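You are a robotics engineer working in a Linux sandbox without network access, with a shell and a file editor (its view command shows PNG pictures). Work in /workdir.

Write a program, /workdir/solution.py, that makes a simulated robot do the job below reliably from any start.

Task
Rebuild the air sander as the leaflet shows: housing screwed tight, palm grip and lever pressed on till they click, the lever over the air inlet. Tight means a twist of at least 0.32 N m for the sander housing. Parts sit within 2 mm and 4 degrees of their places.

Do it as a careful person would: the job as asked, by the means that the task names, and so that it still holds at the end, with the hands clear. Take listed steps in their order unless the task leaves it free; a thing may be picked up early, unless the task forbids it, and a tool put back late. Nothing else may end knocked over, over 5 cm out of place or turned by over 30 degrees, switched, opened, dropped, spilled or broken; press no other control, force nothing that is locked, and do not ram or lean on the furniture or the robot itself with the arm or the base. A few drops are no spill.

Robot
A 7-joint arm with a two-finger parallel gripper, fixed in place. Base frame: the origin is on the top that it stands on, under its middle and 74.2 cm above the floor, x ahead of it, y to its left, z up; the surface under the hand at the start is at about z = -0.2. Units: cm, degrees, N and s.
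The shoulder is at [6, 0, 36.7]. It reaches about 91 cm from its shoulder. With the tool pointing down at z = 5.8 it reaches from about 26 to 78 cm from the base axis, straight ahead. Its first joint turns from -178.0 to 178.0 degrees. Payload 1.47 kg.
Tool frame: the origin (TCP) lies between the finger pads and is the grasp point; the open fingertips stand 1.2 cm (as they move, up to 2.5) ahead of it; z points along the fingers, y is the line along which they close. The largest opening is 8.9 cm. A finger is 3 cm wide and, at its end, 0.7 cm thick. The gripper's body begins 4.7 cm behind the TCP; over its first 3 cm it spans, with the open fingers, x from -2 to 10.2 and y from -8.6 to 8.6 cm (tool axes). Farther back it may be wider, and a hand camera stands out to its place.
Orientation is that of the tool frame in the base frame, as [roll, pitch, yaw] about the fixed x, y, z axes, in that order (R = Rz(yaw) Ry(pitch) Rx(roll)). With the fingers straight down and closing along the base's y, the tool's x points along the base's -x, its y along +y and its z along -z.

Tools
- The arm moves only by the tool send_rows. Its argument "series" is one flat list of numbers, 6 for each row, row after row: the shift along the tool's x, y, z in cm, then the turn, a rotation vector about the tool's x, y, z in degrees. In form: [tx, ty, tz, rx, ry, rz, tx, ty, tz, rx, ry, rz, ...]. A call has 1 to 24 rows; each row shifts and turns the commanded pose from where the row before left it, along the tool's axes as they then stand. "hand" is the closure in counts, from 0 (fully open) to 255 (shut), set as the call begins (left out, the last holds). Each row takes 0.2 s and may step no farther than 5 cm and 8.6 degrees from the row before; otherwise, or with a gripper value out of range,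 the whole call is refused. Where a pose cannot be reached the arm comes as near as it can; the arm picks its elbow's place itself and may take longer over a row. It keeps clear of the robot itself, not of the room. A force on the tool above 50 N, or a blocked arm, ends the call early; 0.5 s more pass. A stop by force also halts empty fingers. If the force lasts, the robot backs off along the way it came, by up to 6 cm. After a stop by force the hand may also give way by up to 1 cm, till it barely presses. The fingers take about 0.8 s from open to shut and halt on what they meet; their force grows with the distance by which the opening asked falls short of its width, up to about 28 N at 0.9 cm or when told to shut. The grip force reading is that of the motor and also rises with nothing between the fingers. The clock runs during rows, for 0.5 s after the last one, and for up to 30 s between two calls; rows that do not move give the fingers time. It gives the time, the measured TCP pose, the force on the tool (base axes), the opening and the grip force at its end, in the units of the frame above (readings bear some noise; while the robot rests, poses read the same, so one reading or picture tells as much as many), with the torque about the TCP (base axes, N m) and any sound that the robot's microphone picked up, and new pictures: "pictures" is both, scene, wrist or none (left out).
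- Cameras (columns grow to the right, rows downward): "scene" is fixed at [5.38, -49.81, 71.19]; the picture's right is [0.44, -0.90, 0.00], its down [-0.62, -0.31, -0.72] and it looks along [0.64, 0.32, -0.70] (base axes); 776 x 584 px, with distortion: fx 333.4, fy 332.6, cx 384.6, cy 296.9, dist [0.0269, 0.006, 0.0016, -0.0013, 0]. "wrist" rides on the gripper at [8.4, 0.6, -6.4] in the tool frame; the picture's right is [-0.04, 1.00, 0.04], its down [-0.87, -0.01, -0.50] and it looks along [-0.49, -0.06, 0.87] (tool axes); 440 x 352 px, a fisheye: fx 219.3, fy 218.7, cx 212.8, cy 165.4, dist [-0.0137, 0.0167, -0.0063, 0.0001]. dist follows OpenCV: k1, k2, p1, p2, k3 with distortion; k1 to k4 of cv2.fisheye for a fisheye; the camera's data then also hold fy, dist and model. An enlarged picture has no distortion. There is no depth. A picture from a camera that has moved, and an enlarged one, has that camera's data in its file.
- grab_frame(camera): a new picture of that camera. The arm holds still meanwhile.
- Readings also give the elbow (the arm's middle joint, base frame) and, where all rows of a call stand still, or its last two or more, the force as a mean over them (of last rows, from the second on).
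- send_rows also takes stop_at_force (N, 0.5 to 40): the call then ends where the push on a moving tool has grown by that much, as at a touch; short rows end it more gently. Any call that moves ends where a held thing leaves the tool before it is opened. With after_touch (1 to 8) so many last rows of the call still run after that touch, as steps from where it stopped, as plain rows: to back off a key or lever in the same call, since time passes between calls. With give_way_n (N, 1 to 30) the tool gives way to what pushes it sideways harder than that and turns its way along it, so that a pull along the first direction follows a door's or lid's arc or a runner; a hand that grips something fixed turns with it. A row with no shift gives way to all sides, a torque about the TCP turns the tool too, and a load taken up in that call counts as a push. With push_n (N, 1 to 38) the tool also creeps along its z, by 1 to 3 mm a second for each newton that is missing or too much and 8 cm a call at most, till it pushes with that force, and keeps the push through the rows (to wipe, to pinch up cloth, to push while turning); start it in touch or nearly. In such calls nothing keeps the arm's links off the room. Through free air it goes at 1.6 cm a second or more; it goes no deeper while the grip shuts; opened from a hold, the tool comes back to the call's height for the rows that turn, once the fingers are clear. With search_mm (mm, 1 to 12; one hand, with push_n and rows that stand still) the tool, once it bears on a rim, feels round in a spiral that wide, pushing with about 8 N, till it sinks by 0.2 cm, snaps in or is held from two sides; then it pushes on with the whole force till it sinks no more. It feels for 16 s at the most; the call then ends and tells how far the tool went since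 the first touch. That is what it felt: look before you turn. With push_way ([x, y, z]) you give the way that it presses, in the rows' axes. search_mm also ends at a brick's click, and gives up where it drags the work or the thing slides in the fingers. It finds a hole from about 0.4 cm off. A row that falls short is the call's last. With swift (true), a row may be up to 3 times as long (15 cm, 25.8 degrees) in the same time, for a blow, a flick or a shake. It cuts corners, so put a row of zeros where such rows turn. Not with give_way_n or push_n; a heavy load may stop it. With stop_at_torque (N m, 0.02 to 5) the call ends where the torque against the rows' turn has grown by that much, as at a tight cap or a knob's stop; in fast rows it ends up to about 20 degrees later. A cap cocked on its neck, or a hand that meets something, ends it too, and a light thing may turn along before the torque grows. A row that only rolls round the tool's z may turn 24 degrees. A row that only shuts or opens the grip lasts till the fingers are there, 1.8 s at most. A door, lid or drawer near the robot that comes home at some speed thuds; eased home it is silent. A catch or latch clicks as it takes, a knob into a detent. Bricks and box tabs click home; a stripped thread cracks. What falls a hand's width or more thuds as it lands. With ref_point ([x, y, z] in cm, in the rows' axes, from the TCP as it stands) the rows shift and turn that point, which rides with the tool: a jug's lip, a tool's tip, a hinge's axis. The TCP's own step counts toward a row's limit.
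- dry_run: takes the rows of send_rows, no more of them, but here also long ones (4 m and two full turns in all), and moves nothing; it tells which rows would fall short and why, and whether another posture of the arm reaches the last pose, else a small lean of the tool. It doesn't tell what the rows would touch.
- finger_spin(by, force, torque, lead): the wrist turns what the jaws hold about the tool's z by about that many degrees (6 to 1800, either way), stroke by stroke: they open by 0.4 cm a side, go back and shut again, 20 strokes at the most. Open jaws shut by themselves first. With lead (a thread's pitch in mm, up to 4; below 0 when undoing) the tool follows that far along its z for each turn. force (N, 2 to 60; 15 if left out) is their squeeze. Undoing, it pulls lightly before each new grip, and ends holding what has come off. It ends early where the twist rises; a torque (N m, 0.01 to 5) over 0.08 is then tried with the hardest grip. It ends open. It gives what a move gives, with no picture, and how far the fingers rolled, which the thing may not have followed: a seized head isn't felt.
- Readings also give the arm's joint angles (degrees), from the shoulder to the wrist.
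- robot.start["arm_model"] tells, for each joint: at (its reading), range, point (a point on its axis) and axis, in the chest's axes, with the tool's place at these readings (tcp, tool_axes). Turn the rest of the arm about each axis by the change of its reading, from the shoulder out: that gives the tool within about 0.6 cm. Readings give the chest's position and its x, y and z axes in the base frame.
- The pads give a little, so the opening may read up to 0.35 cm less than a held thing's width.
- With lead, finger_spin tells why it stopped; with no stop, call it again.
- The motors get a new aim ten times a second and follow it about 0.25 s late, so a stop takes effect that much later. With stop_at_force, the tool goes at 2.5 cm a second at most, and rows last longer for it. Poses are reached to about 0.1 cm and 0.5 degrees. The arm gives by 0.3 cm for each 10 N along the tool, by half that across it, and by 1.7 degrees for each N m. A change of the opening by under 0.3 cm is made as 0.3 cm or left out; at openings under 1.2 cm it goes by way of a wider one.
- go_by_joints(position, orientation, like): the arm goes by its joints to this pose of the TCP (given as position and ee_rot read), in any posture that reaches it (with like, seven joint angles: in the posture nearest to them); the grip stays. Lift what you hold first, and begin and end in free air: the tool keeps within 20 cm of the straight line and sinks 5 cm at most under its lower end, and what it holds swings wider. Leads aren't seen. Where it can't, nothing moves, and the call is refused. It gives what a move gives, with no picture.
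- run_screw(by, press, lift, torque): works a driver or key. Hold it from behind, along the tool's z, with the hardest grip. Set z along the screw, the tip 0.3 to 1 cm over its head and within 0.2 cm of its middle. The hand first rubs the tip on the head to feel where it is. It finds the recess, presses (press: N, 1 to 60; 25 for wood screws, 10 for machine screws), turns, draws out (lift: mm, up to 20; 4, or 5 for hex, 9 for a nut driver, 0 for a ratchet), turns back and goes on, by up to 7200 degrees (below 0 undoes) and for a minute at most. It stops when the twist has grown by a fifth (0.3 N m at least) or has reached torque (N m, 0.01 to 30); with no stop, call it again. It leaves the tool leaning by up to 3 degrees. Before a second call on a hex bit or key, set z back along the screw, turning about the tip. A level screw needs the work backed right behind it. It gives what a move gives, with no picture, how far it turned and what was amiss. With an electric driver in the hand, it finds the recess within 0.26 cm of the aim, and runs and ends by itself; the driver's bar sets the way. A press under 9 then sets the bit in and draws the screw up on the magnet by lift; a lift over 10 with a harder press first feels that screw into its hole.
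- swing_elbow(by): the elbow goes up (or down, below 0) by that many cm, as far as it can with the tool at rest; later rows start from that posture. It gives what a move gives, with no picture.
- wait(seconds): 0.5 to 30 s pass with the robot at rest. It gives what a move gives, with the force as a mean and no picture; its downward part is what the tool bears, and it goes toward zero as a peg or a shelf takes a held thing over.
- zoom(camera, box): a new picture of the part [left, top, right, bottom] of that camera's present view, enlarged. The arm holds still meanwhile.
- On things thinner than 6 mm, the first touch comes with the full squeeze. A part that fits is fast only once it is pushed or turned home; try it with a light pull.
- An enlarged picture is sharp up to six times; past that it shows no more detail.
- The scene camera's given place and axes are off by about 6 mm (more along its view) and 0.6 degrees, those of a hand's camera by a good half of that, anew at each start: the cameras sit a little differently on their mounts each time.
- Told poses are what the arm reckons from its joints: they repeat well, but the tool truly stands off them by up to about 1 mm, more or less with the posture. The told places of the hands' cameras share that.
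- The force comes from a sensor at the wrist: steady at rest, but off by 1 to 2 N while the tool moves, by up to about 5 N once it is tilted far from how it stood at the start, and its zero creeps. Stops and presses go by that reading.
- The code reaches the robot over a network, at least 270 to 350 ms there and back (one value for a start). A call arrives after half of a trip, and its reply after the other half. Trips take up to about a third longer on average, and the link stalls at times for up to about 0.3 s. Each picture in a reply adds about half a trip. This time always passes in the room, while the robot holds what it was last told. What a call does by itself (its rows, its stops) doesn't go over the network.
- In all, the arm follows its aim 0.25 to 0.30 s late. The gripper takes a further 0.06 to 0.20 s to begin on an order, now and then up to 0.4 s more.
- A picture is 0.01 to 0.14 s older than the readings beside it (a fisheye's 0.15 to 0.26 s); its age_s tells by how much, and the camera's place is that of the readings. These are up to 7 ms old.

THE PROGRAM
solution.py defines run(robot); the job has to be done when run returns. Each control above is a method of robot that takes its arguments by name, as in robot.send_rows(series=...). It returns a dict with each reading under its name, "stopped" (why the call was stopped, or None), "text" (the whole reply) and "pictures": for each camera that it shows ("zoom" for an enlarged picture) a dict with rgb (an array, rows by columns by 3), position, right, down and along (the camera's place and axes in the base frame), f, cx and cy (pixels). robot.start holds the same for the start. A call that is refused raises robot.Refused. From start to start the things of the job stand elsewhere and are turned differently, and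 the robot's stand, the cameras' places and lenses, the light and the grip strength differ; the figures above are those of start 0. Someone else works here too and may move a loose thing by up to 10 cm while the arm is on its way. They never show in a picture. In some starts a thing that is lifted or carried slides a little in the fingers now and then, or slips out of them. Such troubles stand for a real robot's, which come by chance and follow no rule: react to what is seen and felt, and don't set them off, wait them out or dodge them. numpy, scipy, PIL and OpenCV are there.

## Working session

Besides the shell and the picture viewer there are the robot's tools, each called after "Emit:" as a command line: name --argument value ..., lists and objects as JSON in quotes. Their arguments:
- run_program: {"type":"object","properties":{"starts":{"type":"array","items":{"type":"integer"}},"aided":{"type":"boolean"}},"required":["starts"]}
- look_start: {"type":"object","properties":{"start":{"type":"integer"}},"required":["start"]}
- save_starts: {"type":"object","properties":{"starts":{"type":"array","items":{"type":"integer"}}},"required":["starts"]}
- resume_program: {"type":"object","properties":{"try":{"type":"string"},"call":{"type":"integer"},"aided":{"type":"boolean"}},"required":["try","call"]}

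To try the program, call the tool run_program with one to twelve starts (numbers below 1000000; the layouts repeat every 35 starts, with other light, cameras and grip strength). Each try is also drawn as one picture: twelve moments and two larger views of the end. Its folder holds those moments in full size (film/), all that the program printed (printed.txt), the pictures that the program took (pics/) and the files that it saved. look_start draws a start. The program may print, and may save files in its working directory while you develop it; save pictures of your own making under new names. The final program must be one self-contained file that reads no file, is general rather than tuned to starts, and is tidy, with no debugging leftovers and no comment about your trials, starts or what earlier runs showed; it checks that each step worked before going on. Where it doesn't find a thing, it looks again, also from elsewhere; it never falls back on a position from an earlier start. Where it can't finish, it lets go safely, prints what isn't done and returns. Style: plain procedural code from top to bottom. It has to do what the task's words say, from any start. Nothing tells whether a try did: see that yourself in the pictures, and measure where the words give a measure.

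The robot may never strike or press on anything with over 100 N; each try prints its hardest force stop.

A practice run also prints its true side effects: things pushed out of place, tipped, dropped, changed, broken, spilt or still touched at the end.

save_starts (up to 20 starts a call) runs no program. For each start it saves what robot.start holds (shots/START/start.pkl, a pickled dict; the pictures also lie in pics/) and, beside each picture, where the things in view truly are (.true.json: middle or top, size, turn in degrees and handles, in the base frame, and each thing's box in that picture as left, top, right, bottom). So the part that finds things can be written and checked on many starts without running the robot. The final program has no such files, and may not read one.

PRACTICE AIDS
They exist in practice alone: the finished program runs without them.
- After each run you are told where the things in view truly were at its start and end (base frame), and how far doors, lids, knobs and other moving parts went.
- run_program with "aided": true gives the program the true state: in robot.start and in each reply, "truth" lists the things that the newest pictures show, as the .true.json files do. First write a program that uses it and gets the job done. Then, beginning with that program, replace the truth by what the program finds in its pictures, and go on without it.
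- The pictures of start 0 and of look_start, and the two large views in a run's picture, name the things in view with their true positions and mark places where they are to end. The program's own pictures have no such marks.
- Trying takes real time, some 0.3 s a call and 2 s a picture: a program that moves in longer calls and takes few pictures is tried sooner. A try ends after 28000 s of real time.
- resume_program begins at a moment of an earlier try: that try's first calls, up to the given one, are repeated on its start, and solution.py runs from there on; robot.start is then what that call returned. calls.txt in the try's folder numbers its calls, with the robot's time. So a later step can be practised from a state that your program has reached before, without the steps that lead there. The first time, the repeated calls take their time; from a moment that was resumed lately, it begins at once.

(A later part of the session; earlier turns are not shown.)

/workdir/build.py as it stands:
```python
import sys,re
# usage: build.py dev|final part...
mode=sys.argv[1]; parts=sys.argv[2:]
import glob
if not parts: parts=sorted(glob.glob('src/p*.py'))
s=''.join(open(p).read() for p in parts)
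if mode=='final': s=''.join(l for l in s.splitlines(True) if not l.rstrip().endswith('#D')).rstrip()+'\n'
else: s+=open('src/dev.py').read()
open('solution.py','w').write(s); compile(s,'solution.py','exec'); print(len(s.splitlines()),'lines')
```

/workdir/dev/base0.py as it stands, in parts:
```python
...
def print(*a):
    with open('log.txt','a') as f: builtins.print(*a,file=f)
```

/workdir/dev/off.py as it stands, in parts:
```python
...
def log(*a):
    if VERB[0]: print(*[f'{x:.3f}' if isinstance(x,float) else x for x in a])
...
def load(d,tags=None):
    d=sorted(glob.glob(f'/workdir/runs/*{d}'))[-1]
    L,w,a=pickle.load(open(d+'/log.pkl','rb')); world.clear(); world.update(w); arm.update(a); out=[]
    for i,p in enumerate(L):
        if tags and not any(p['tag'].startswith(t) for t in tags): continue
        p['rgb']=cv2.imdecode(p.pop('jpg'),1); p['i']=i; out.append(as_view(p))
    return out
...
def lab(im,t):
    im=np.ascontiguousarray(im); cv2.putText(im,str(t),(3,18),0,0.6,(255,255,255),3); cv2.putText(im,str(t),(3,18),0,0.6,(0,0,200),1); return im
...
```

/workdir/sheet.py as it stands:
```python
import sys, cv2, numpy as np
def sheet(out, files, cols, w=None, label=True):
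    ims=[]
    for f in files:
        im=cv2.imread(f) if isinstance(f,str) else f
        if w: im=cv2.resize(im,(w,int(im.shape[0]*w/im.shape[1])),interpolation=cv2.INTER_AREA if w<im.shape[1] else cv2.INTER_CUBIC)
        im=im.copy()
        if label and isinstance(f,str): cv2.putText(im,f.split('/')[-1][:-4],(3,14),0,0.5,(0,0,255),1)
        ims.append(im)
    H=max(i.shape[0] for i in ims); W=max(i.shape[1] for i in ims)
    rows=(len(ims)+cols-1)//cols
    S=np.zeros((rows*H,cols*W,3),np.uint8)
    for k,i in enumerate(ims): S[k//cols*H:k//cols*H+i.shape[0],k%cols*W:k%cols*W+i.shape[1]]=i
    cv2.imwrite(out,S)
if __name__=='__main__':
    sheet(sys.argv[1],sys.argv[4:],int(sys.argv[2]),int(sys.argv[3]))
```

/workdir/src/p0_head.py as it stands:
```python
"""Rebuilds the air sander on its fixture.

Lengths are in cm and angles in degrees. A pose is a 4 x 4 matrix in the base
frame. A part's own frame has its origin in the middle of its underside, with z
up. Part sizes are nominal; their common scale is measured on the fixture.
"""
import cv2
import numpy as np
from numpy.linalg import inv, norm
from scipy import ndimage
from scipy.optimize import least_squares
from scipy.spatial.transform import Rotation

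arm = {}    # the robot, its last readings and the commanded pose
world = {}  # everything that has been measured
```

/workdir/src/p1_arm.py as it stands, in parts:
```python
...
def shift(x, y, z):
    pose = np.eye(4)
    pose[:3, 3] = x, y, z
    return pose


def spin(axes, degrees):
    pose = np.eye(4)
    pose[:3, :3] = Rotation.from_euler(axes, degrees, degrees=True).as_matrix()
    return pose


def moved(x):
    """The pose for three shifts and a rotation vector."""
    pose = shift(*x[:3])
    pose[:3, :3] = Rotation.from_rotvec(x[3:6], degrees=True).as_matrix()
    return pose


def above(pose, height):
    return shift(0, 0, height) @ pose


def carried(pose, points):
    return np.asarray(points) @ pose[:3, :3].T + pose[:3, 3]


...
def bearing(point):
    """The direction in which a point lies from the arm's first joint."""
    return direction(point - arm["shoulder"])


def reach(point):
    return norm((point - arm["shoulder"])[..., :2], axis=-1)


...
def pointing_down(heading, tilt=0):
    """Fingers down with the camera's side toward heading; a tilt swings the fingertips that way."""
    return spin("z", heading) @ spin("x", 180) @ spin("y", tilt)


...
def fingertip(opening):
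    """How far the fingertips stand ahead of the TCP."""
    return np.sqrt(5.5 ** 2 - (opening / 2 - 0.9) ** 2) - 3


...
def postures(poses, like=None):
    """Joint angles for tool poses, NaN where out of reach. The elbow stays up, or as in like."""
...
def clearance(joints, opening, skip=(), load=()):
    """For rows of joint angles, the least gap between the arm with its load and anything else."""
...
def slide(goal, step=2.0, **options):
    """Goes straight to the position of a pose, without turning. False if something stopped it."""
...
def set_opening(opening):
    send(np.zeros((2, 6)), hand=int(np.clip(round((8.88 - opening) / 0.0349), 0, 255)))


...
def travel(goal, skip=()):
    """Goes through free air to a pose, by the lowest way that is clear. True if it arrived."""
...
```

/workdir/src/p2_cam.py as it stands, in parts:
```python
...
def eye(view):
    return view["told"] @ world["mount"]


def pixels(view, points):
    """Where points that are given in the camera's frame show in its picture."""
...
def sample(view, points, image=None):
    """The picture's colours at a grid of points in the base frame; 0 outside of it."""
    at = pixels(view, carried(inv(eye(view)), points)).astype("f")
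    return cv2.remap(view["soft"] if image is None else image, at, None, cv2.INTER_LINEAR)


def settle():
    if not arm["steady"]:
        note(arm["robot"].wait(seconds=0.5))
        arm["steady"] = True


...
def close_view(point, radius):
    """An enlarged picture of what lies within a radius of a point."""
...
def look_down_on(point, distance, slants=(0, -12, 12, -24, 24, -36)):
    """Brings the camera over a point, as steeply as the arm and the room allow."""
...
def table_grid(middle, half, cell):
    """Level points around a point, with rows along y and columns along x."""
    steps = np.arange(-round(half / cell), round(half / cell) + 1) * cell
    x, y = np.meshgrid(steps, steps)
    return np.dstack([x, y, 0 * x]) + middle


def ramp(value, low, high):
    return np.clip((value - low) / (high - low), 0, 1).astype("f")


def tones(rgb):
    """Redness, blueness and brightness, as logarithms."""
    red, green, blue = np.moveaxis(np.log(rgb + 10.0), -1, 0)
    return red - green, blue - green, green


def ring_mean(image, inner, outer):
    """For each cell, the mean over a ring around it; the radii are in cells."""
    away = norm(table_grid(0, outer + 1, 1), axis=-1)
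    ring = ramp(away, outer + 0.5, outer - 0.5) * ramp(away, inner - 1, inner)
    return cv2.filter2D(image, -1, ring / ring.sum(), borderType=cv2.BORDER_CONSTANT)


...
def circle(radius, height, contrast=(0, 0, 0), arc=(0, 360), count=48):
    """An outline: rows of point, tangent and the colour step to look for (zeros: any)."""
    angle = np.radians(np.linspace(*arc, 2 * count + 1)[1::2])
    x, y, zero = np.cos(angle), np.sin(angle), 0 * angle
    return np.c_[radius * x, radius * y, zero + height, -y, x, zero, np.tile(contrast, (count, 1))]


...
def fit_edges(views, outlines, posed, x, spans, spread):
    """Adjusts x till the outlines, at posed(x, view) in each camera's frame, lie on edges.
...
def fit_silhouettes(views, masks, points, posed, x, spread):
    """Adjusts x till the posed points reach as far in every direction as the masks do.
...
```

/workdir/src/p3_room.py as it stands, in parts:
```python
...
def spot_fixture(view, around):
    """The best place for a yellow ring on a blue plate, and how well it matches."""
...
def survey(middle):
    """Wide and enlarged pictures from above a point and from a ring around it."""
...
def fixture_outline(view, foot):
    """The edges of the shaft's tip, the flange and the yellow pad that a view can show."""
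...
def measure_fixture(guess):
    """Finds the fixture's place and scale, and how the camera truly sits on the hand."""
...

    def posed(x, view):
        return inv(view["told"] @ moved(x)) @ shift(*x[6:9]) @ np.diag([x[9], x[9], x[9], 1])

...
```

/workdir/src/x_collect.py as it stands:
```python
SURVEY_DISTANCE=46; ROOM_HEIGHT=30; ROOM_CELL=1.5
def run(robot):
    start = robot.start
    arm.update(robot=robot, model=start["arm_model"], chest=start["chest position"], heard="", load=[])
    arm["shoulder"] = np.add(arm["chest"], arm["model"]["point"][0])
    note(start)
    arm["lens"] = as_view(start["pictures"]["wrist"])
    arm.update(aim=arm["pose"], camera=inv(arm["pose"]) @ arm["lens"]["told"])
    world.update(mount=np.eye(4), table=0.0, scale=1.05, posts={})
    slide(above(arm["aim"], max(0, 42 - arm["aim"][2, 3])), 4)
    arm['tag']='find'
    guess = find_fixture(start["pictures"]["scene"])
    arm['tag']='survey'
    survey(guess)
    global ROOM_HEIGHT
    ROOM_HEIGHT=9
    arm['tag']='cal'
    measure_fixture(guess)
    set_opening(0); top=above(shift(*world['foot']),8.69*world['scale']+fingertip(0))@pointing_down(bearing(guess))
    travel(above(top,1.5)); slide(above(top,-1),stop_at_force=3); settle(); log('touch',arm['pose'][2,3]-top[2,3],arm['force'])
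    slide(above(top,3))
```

View /workdir/v/a.png

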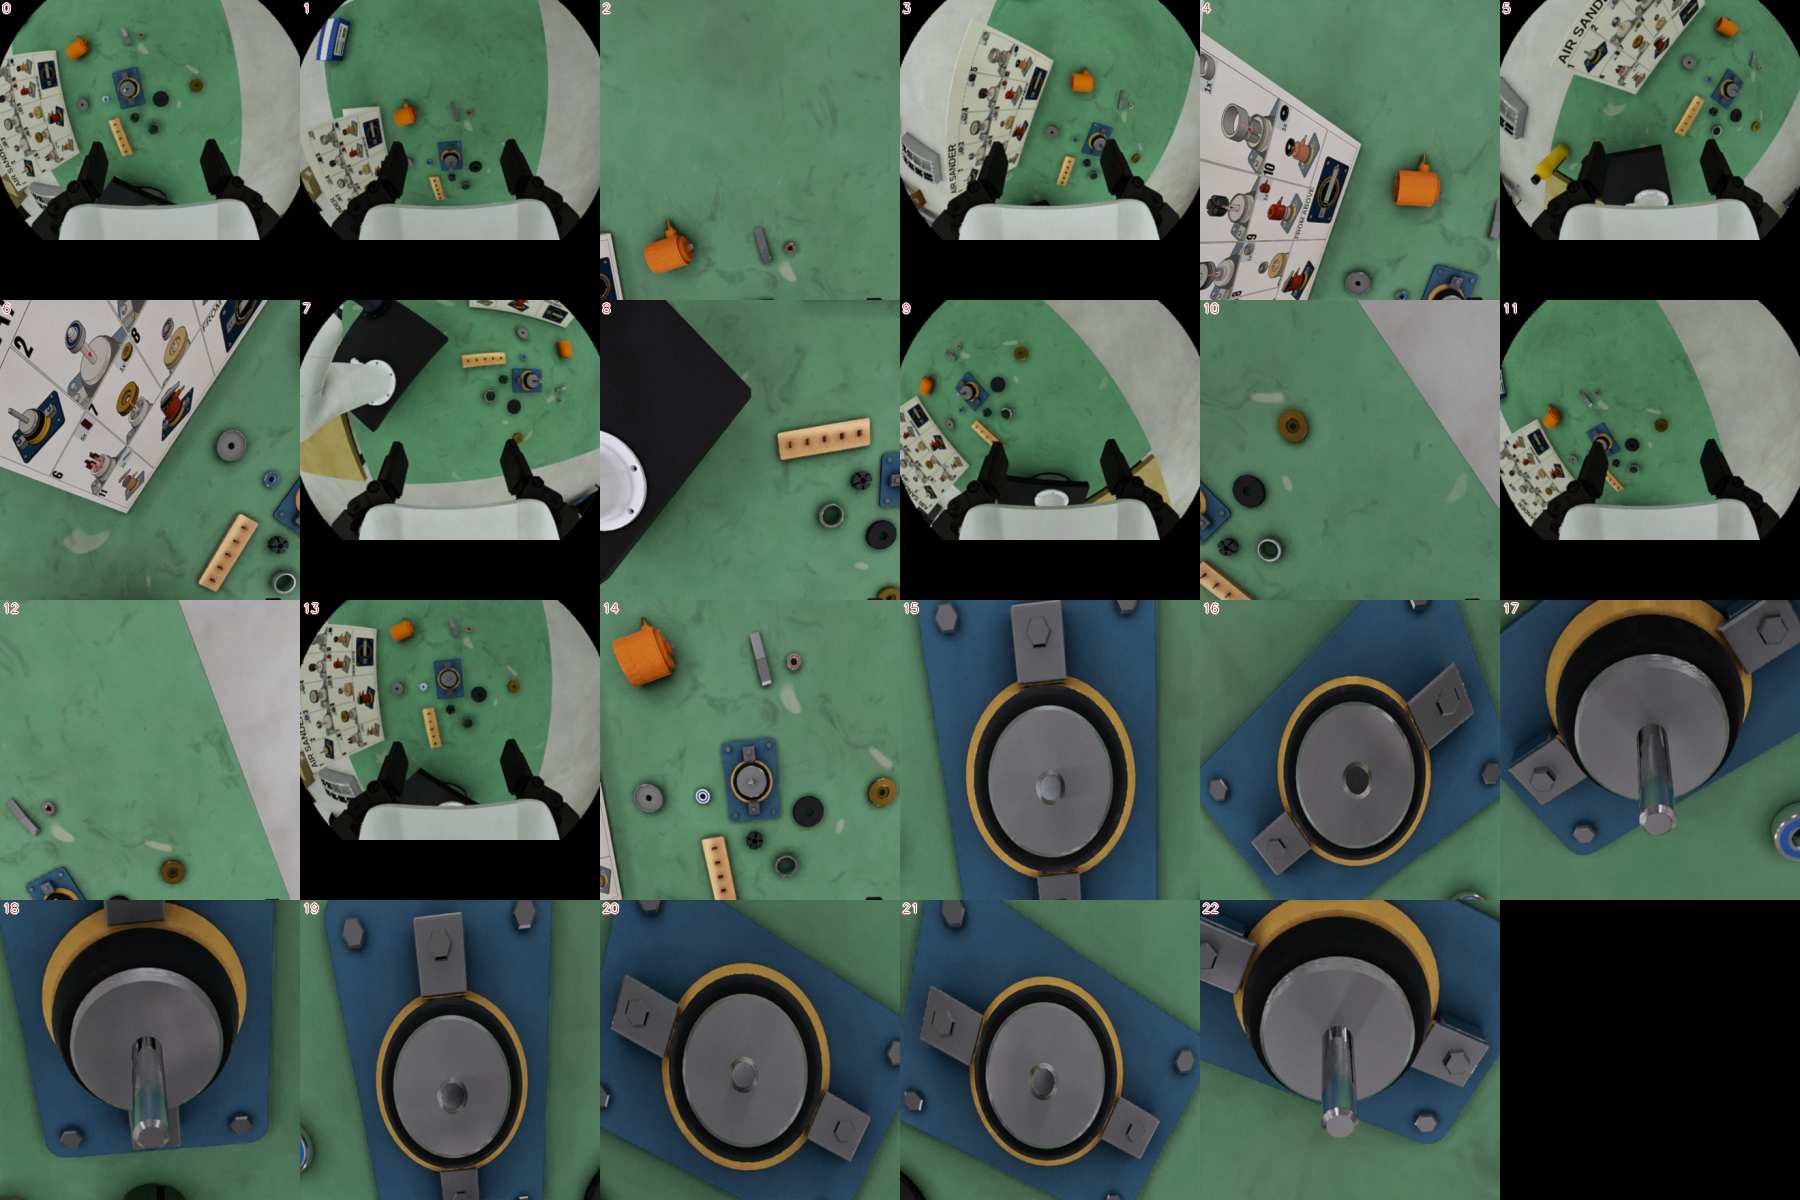

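```bash
cd /workdir && python3 - <<'E'
s=open('src/p3_room.py').read()
a=s.index('    def posed(x, view):'); 
s=s[:a]+'''    return fit_fixture(steep, slanted, guess)


def mounted(x):
    """The camera's true pose against its told one, for a shift across the tool and a turn."""
    return moved(np.r_[[x[0], x[1], 0] @ arm["camera"][:3, :3], x[2:5]])


def fit_fixture(steep, slanted, guess):
    def posed(x, view):
        return inv(view["told"] @ mounted(x)) @ shift(*x[5:8]) @ np.diag([x[8], x[8], x[8], 1])

    pads = [(colours(view)["warm"] > 0.7) & covered(view, circle(4.9, 0.7)[:, :3] + guess)
            for view in steep]
    if not all(pad.any() for pad in pads):
        return False
    spread = np.r_[[0.3] * 5, 2, 2, 1, 0.05]
    x, misfit = fit_silhouettes(steep, pads, circle(3.54, 0.69)[:, :3], posed,
                                np.r_[np.zeros(5), guess, 1.05], spread / 3)
    log("coarse", x, misfit)  #D
    views = steep + slanted
    x, found = fit_edges(views, [fixture_outline(view, x[5:8]) for view in views], posed, x,
                         (14, 10, 7, 5, 3, 2, 2), spread)
    log("fine", x, found.mean())  #D
    world.update(mount=mounted(x), foot=x[5:8], table=x[7], scale=x[8])
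    return misfit < 5 and found.mean() > 0.5


def map_room(views):
    """Space is free where some picture shows the table through it; what remains tall is in the way."""
    floor = table_grid(world["foot"], 66, ROOM_CELL)
    levels = np.arange(0, ROOM_HEIGHT + 15, ROOM_CELL)
    cells = np.vstack([floor + [0, 0, level] for level in levels])
    free = np.any([sample(view, cells, cv2.erode(colours(view)["table"], None)) > 0.5
                   for view in views], 0)
    free |= (reach(cells) < 27) | (cells[..., 2] > ROOM_HEIGHT)
    free |= norm((cells - world["foot"])[..., :2], axis=-1) < 9
    solid = ~free.reshape(len(levels), *floor.shape[:2]).T
    lumps = ndimage.label(ndimage.binary_opening(solid, np.ones((2, 2, 1))))[0]
    tall = np.isin(lumps, np.intersect1d(lumps[..., 0], lumps[..., levels > 13])) & (lumps > 0)
    world["room"] = (ndimage.distance_transform_edt(~tall) - 0.3) * ROOM_CELL
    world["room corner"] = floor[0, 0]


'''
open('src/p3_room.py','w').write(s)
s=open('src/p2_cam.py').read()
s=s.replace('''def ring_mean(''','''def colours(view):
    """How well each pixel matches each colour class, judged against the table's green."""
    if "colours" not in view:
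        red, blue, light = tones(view["soft"])
        green = (red < -0.1) & (blue < 0) & (red + blue < -0.25)
        if green.mean() > 0.1:
            world["green"] = [np.median(tone[green]) for tone in (red, blue, light)]
        r, b, level = world["green"]
        like = (red * r + blue * b) / (r * r + b * b)
        unlike = abs(red * b - blue * r) / (r * r + b * b)
        table = ramp(like, 0.4, 0.7) * ramp(unlike / np.maximum(like, 1), 0.6, 0.35)
        warm = ramp(red - blue, 0.25, 0.5) * ramp(red, -0.15, -0.03)
        cold = ramp(blue - red, 0.2, 0.45) * ramp(blue, 0.05, 0.2)
        reddish = ramp(red, 0.12, 0.35)
        plain = (1 - table) * (1 - warm) * (1 - cold) * (1 - reddish)
        dark = ramp(light - level, -0.55, -0.95)
        view["colours"] = dict(table=table, warm=warm, blue=cold, red=reddish, plain=plain,
                               black=plain * dark, grey=plain * ramp(light - level, -1.3, -0.9),
                               thing=1 - table)
    return view["colours"]


def covered(view, points):
    """The mask of the pixels that the hull of some points covers."""
    hull = cv2.convexHull(pixels(view, carried(inv(eye(view)), points)).round().astype(np.int32))
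    return cv2.fillConvexPoly(np.zeros(view["rgb"].shape[:2], np.uint8), hull, 1) > 0


def ring_mean(''')
open('src/p2_cam.py','w').write(s)
s=open('src/p0_head.py').read()
s=s.replace('arm = {} ','''SURVEY_DISTANCE = 46
ROOM_HEIGHT = 30  # nothing on the table is taken to be taller
ROOM_CELL = 1.0

arm = {} ''')
open('src/p0_head.py','w').write(s)
E
cat > dev/t11.py <<'E'
exec(open('dev/off.py').read())
import time
ims=[]
for d in sys.argv[1:]:
    L=load(d); world['mount']=np.eye(4); world['table']=0; colours(L[0])
    g,sc=spot_fixture(L[0],eye(L[0])[:3,3]); g[2]=0
    C=[v for v in L if v['tag']=='cal']; st=[v for v in C if norm(v['position'][:2]-g[:2])<3]; sl=[v for v in C if norm(v['position'][:2]-g[:2])>3]
    print(d,sc,fit_fixture(st,sl,g)); t=time.time()
    map_room([v for v in L if v['tag'] in('find','survey') and v.get('model')=='fisheye']); print(time.time()-t)
    occ=world['room']<0; h=(occ*np.arange(occ.shape[2])).max(2).T
    im=cv2.resize(cv2.applyColorMap((h*8).astype('u1'),cv2.COLORMAP_JET),None,fx=4,fy=4,interpolation=0)
    for t in {t['name']:t for v in L for t in v['truth'] or []}.values():
        c=(np.array(t['centre'][:2])-world['room corner'][:2]+.5)*4
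        cv2.polylines(im,[cv2.boxPoints((tuple(c),(t['size'][0]*4,t['size'][1]*4),t['yaw'])).astype(np.int32)],True,(255,255,255))
    ims.append(lab(im[::-1],d))
sheet('v/a.png',ims,4 if len(ims)>3 else 2,None if len(ims)<4 else 400)
E
python3 dev/t11.py start116 start105
```

```text
coarse [ 0.07   0.037  0.307  0.051  0.021 41.939 33.367 -1.265  1.   ] 0.505
fine [ 0.087  0.043  0.289  0.144 -0.128 41.939 33.369 -1.26   0.999] 0.734
start116 0.6379178 True
0.7418756484985352
coarse [ -0.159  -0.393   0.098   0.474  -0.001  55.726 -13.692   0.133   1.017] 0.589
fine [ -0.163  -0.388   0.104   0.47   -0.035  55.724 -13.686   0.045   1.018] 0.696
start105 0.8101692 True
0.6215994358062744
```

View /workdir/v/a.png

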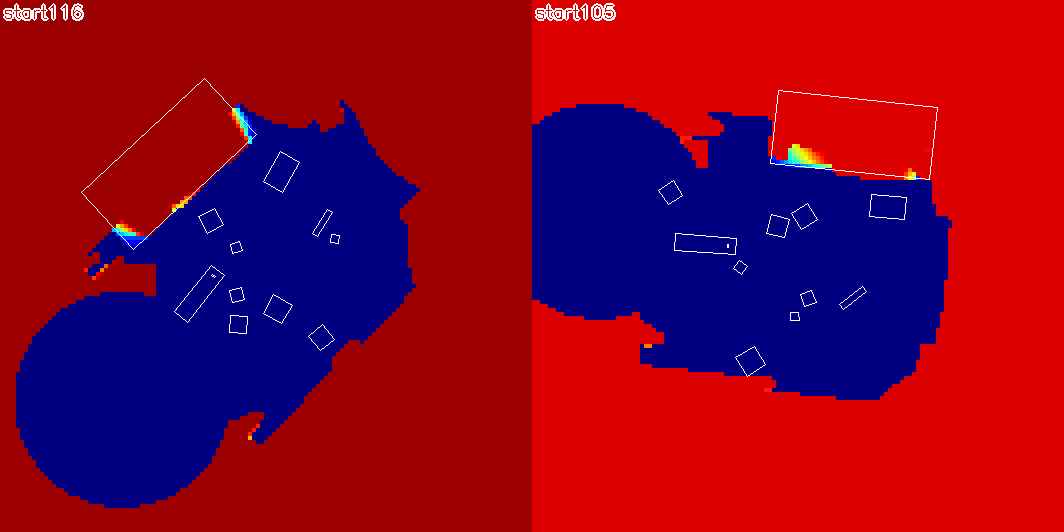

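```bash
cd /workdir && python3 - <<'E'
s=open('src/p3_room.py').read()
a=s.index('def map_room'); 
s=s[:a]+'''def map_room(views):
    """Maps the bulky things: space is free where some picture shows the table through it."""
    floor = table_grid(world["foot"], 66, ROOM_CELL)
    levels = np.arange(0, ROOM_HEIGHT + 15, ROOM_CELL)[:, None, None]
    cells = np.vstack([floor + [0, 0, level] for level in levels.ravel()])
    free = np.any([sample(view, cells, cv2.erode(colours(view)["table"], None)) > 0.5
                   for view in views], 0).reshape(-1, *floor.shape[:2]) | (levels > ROOM_HEIGHT)
    away = (floor - world["foot"])[..., :2]
    taken = hull_of(lumps(free[0])[0]) & ~free[0] & (reach(floor) > 27) & (norm(away, axis=-1) > 9)
    solid = levels < np.zeros(taken.shape)
    for rank, lump in enumerate(lumps(ndimage.binary_opening(taken))):
        thing = ndimage.binary_dilation(hull_of(lump), iterations=4) & ~free
        if rank == 0:
            # The largest is the leaflet, which leans back from its front edge.
            ways = circle(1, 0, count=360)[:, :2]
            front = (away[lump] @ ways.T).min(0)
            solid |= thing & (levels < 2.2 * (away @ ways[front.argmax()] - front.max() + 0.5))
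        elif thing[:round(12 / ROOM_CELL)].all(0).any():
            solid |= thing
    world["room"] = (ndimage.distance_transform_edt(~solid.T) - 0.3) * ROOM_CELL
    world.update({"room corner": floor[0, 0], "floor": floor, "bare": free[0]})


'''
open('src/p3_room.py','w').write(s)
s=open('src/p2_cam.py').read()
s=s.replace('''def covered(view, points):
    """The mask of the pixels that the hull of some points covers."""
    hull = cv2.convexHull(pixels(view, carried(inv(eye(view)), points)).round().astype(np.int32))
    return cv2.fillConvexPoly(np.zeros(view["rgb"].shape[:2], np.uint8), hull, 1) > 0
''','''def lumps(mask):
    """The connected pieces of a mask, the largest first."""
    labels, _ = ndimage.label(mask)
    return [labels == i + 1 for i in np.argsort(-np.bincount(labels.ravel())[1:])[:40]]


def hull_of(mask, corners=None):
    """The filled convex hull of a mask, or of some corners in a mask of that shape."""
    corners = np.argwhere(mask)[:, ::-1] if corners is None else corners
    hull = cv2.convexHull(corners.round().astype(np.int32))
    return cv2.fillConvexPoly(np.zeros(mask.shape[:2], np.uint8), hull, 1) > 0


def covered(view, points):
    """The pixels that the hull of some points covers."""
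    return hull_of(view["rgb"], pixels(view, carried(inv(eye(view)), points)))
''')
open('src/p2_cam.py','w').write(s)
E
python3 dev/t11.py start116 start105
```

```text
coarse [ 0.07   0.037  0.307  0.051  0.021 41.939 33.367 -1.265  1.   ] 0.505
fine [ 0.087  0.043  0.289  0.144 -0.128 41.939 33.369 -1.26   0.999] 0.734
start116 0.6379178 True
0.6818122863769531
coarse [ -0.159  -0.393   0.098   0.474  -0.001  55.726 -13.692   0.133   1.017] 0.589
fine [ -0.163  -0.388   0.104   0.47   -0.035  55.724 -13.686   0.045   1.018] 0.696
start105 0.8101692 True
0.5704035758972168
```

View /workdir/v/a.png

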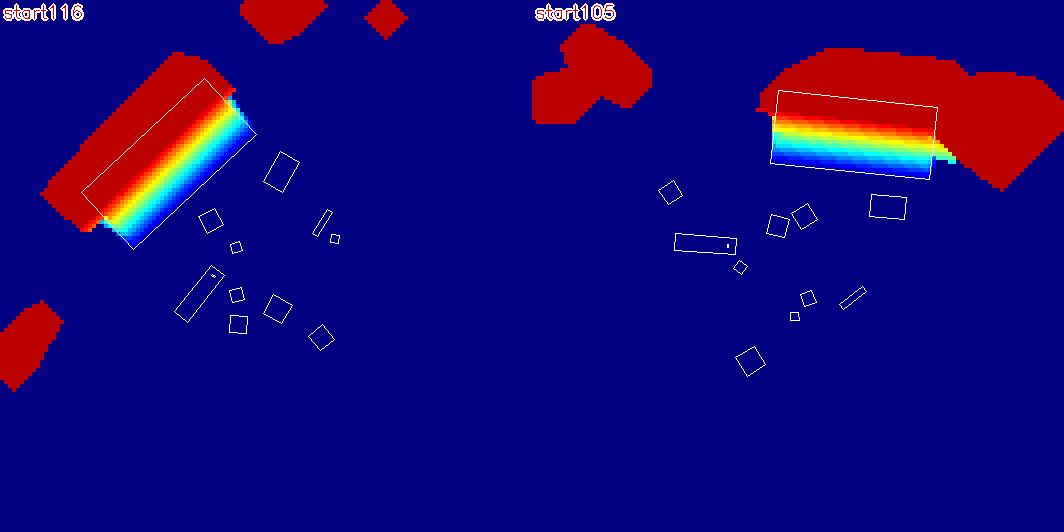

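```bash
cd /workdir && python3 - <<'E'
s=open('src/p3_room.py').read()
s=s.replace('''def map_room(''','''def on_shaft(height, heading=0.0):
    """The pose on the shaft's axis at a nominal height over the table."""
    return above(shift(*world["foot"]), height * world["scale"]) @ spin("z", heading)


def touch_shaft():
    """Ties the heights in the pictures to the fingertips, by a light touch on the shaft's tip."""
    tip = above(on_shaft(SHAFT_TOP), fingertip(0)) @ pointing_down(bearing(world["foot"]))
    set_opening(0)
    if not travel(above(tip, 2), ["fixture"]):
        return False
    touched = not slide(above(tip, -1.5), 0.2, stop_at_force=3)
    settle()
    error = arm["pose"][2, 3] - tip[2, 3]
    log("touch", error, arm["force"])  #D
    slide(above(tip, 4))
    set_opening(WIDEST)
    world["mount"] = shift(*-error * arm["camera"][2, :3]) @ world["mount"]
    world["foot"][2] = world["table"] = world["table"] + error
    return touched


def map_room(''')
open('src/p3_room.py','w').write(s)
s=open('src/p0_head.py').read()
s=s.replace('SURVEY_DISTANCE','''SHAFT_TOP = 8.69
WIDEST = 8.88
SURVEY_DISTANCE''')
open('src/p0_head.py','w').write(s)
s=open('src/p1_arm.py').read()
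s=s.replace("round((8.88 - opening) / 0.0349)","round(255 * (1 - opening / WIDEST))")
open('src/p1_arm.py','w').write(s)
s=open('src/x_collect.py').read()
s=s[s.index('def run'):s.index("    survey(guess)")]+'''    wide,close=survey(guess)
    world['foot']=guess; world['posts']['fixture']=[(*guess[:2],2.6,10),(*guess[:2],7,3)]; map_room(wide)
    arm['tag']='cal'
    if not measure_fixture(guess) or not touch_shaft(): return
    map_room(wide)
    T={t['name']:t for v in _L for t in v['truth'] or [] if t['size'][2]<8 and t['name']!='rotor vane' and 'box' not in t['name'] and reach(np.array(t['centre']))<90}
    for n,t in T.items(): world['posts'][n]=[(*t['centre'][:2],max(t['size'][:2])/2,t['foot_top_z'][1])]
    for n,t in T.items():
        c=np.array(t['centre'])
        if look_down_on(c,30):
            arm['tag']='wide '+n; close_view(c,14); arm['tag']='tight '+n; close_view(c,max(t['size'][:2])/2+1.5)
        else: log('NO LOOK',n)
        if n in('sander housing','vane holder'): continue
        P=[shift(*c[:2],world['table']+t['size'][2]+5)@pointing_down(h) for h in ([t['yaw'],t['yaw']+180] if 'lever' in n else bearing(c)+np.array([0,60,-60,120,-120]))]
        ok=np.flatnonzero(clearance(postures(P),arm['width'],[n])>1)
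        if len(ok) and travel(P[ok[0]]): arm['tag']='near '+n; close_view(c,max(t['size'][:2])/2+.7)
'''
open('src/x_collect.py','w').write(s)
E
python3 build.py dev src/p0_head.py src/p1_arm.py src/p2_cam.py src/p3_room.py src/x_collect.py
```

```text
656 lines
```

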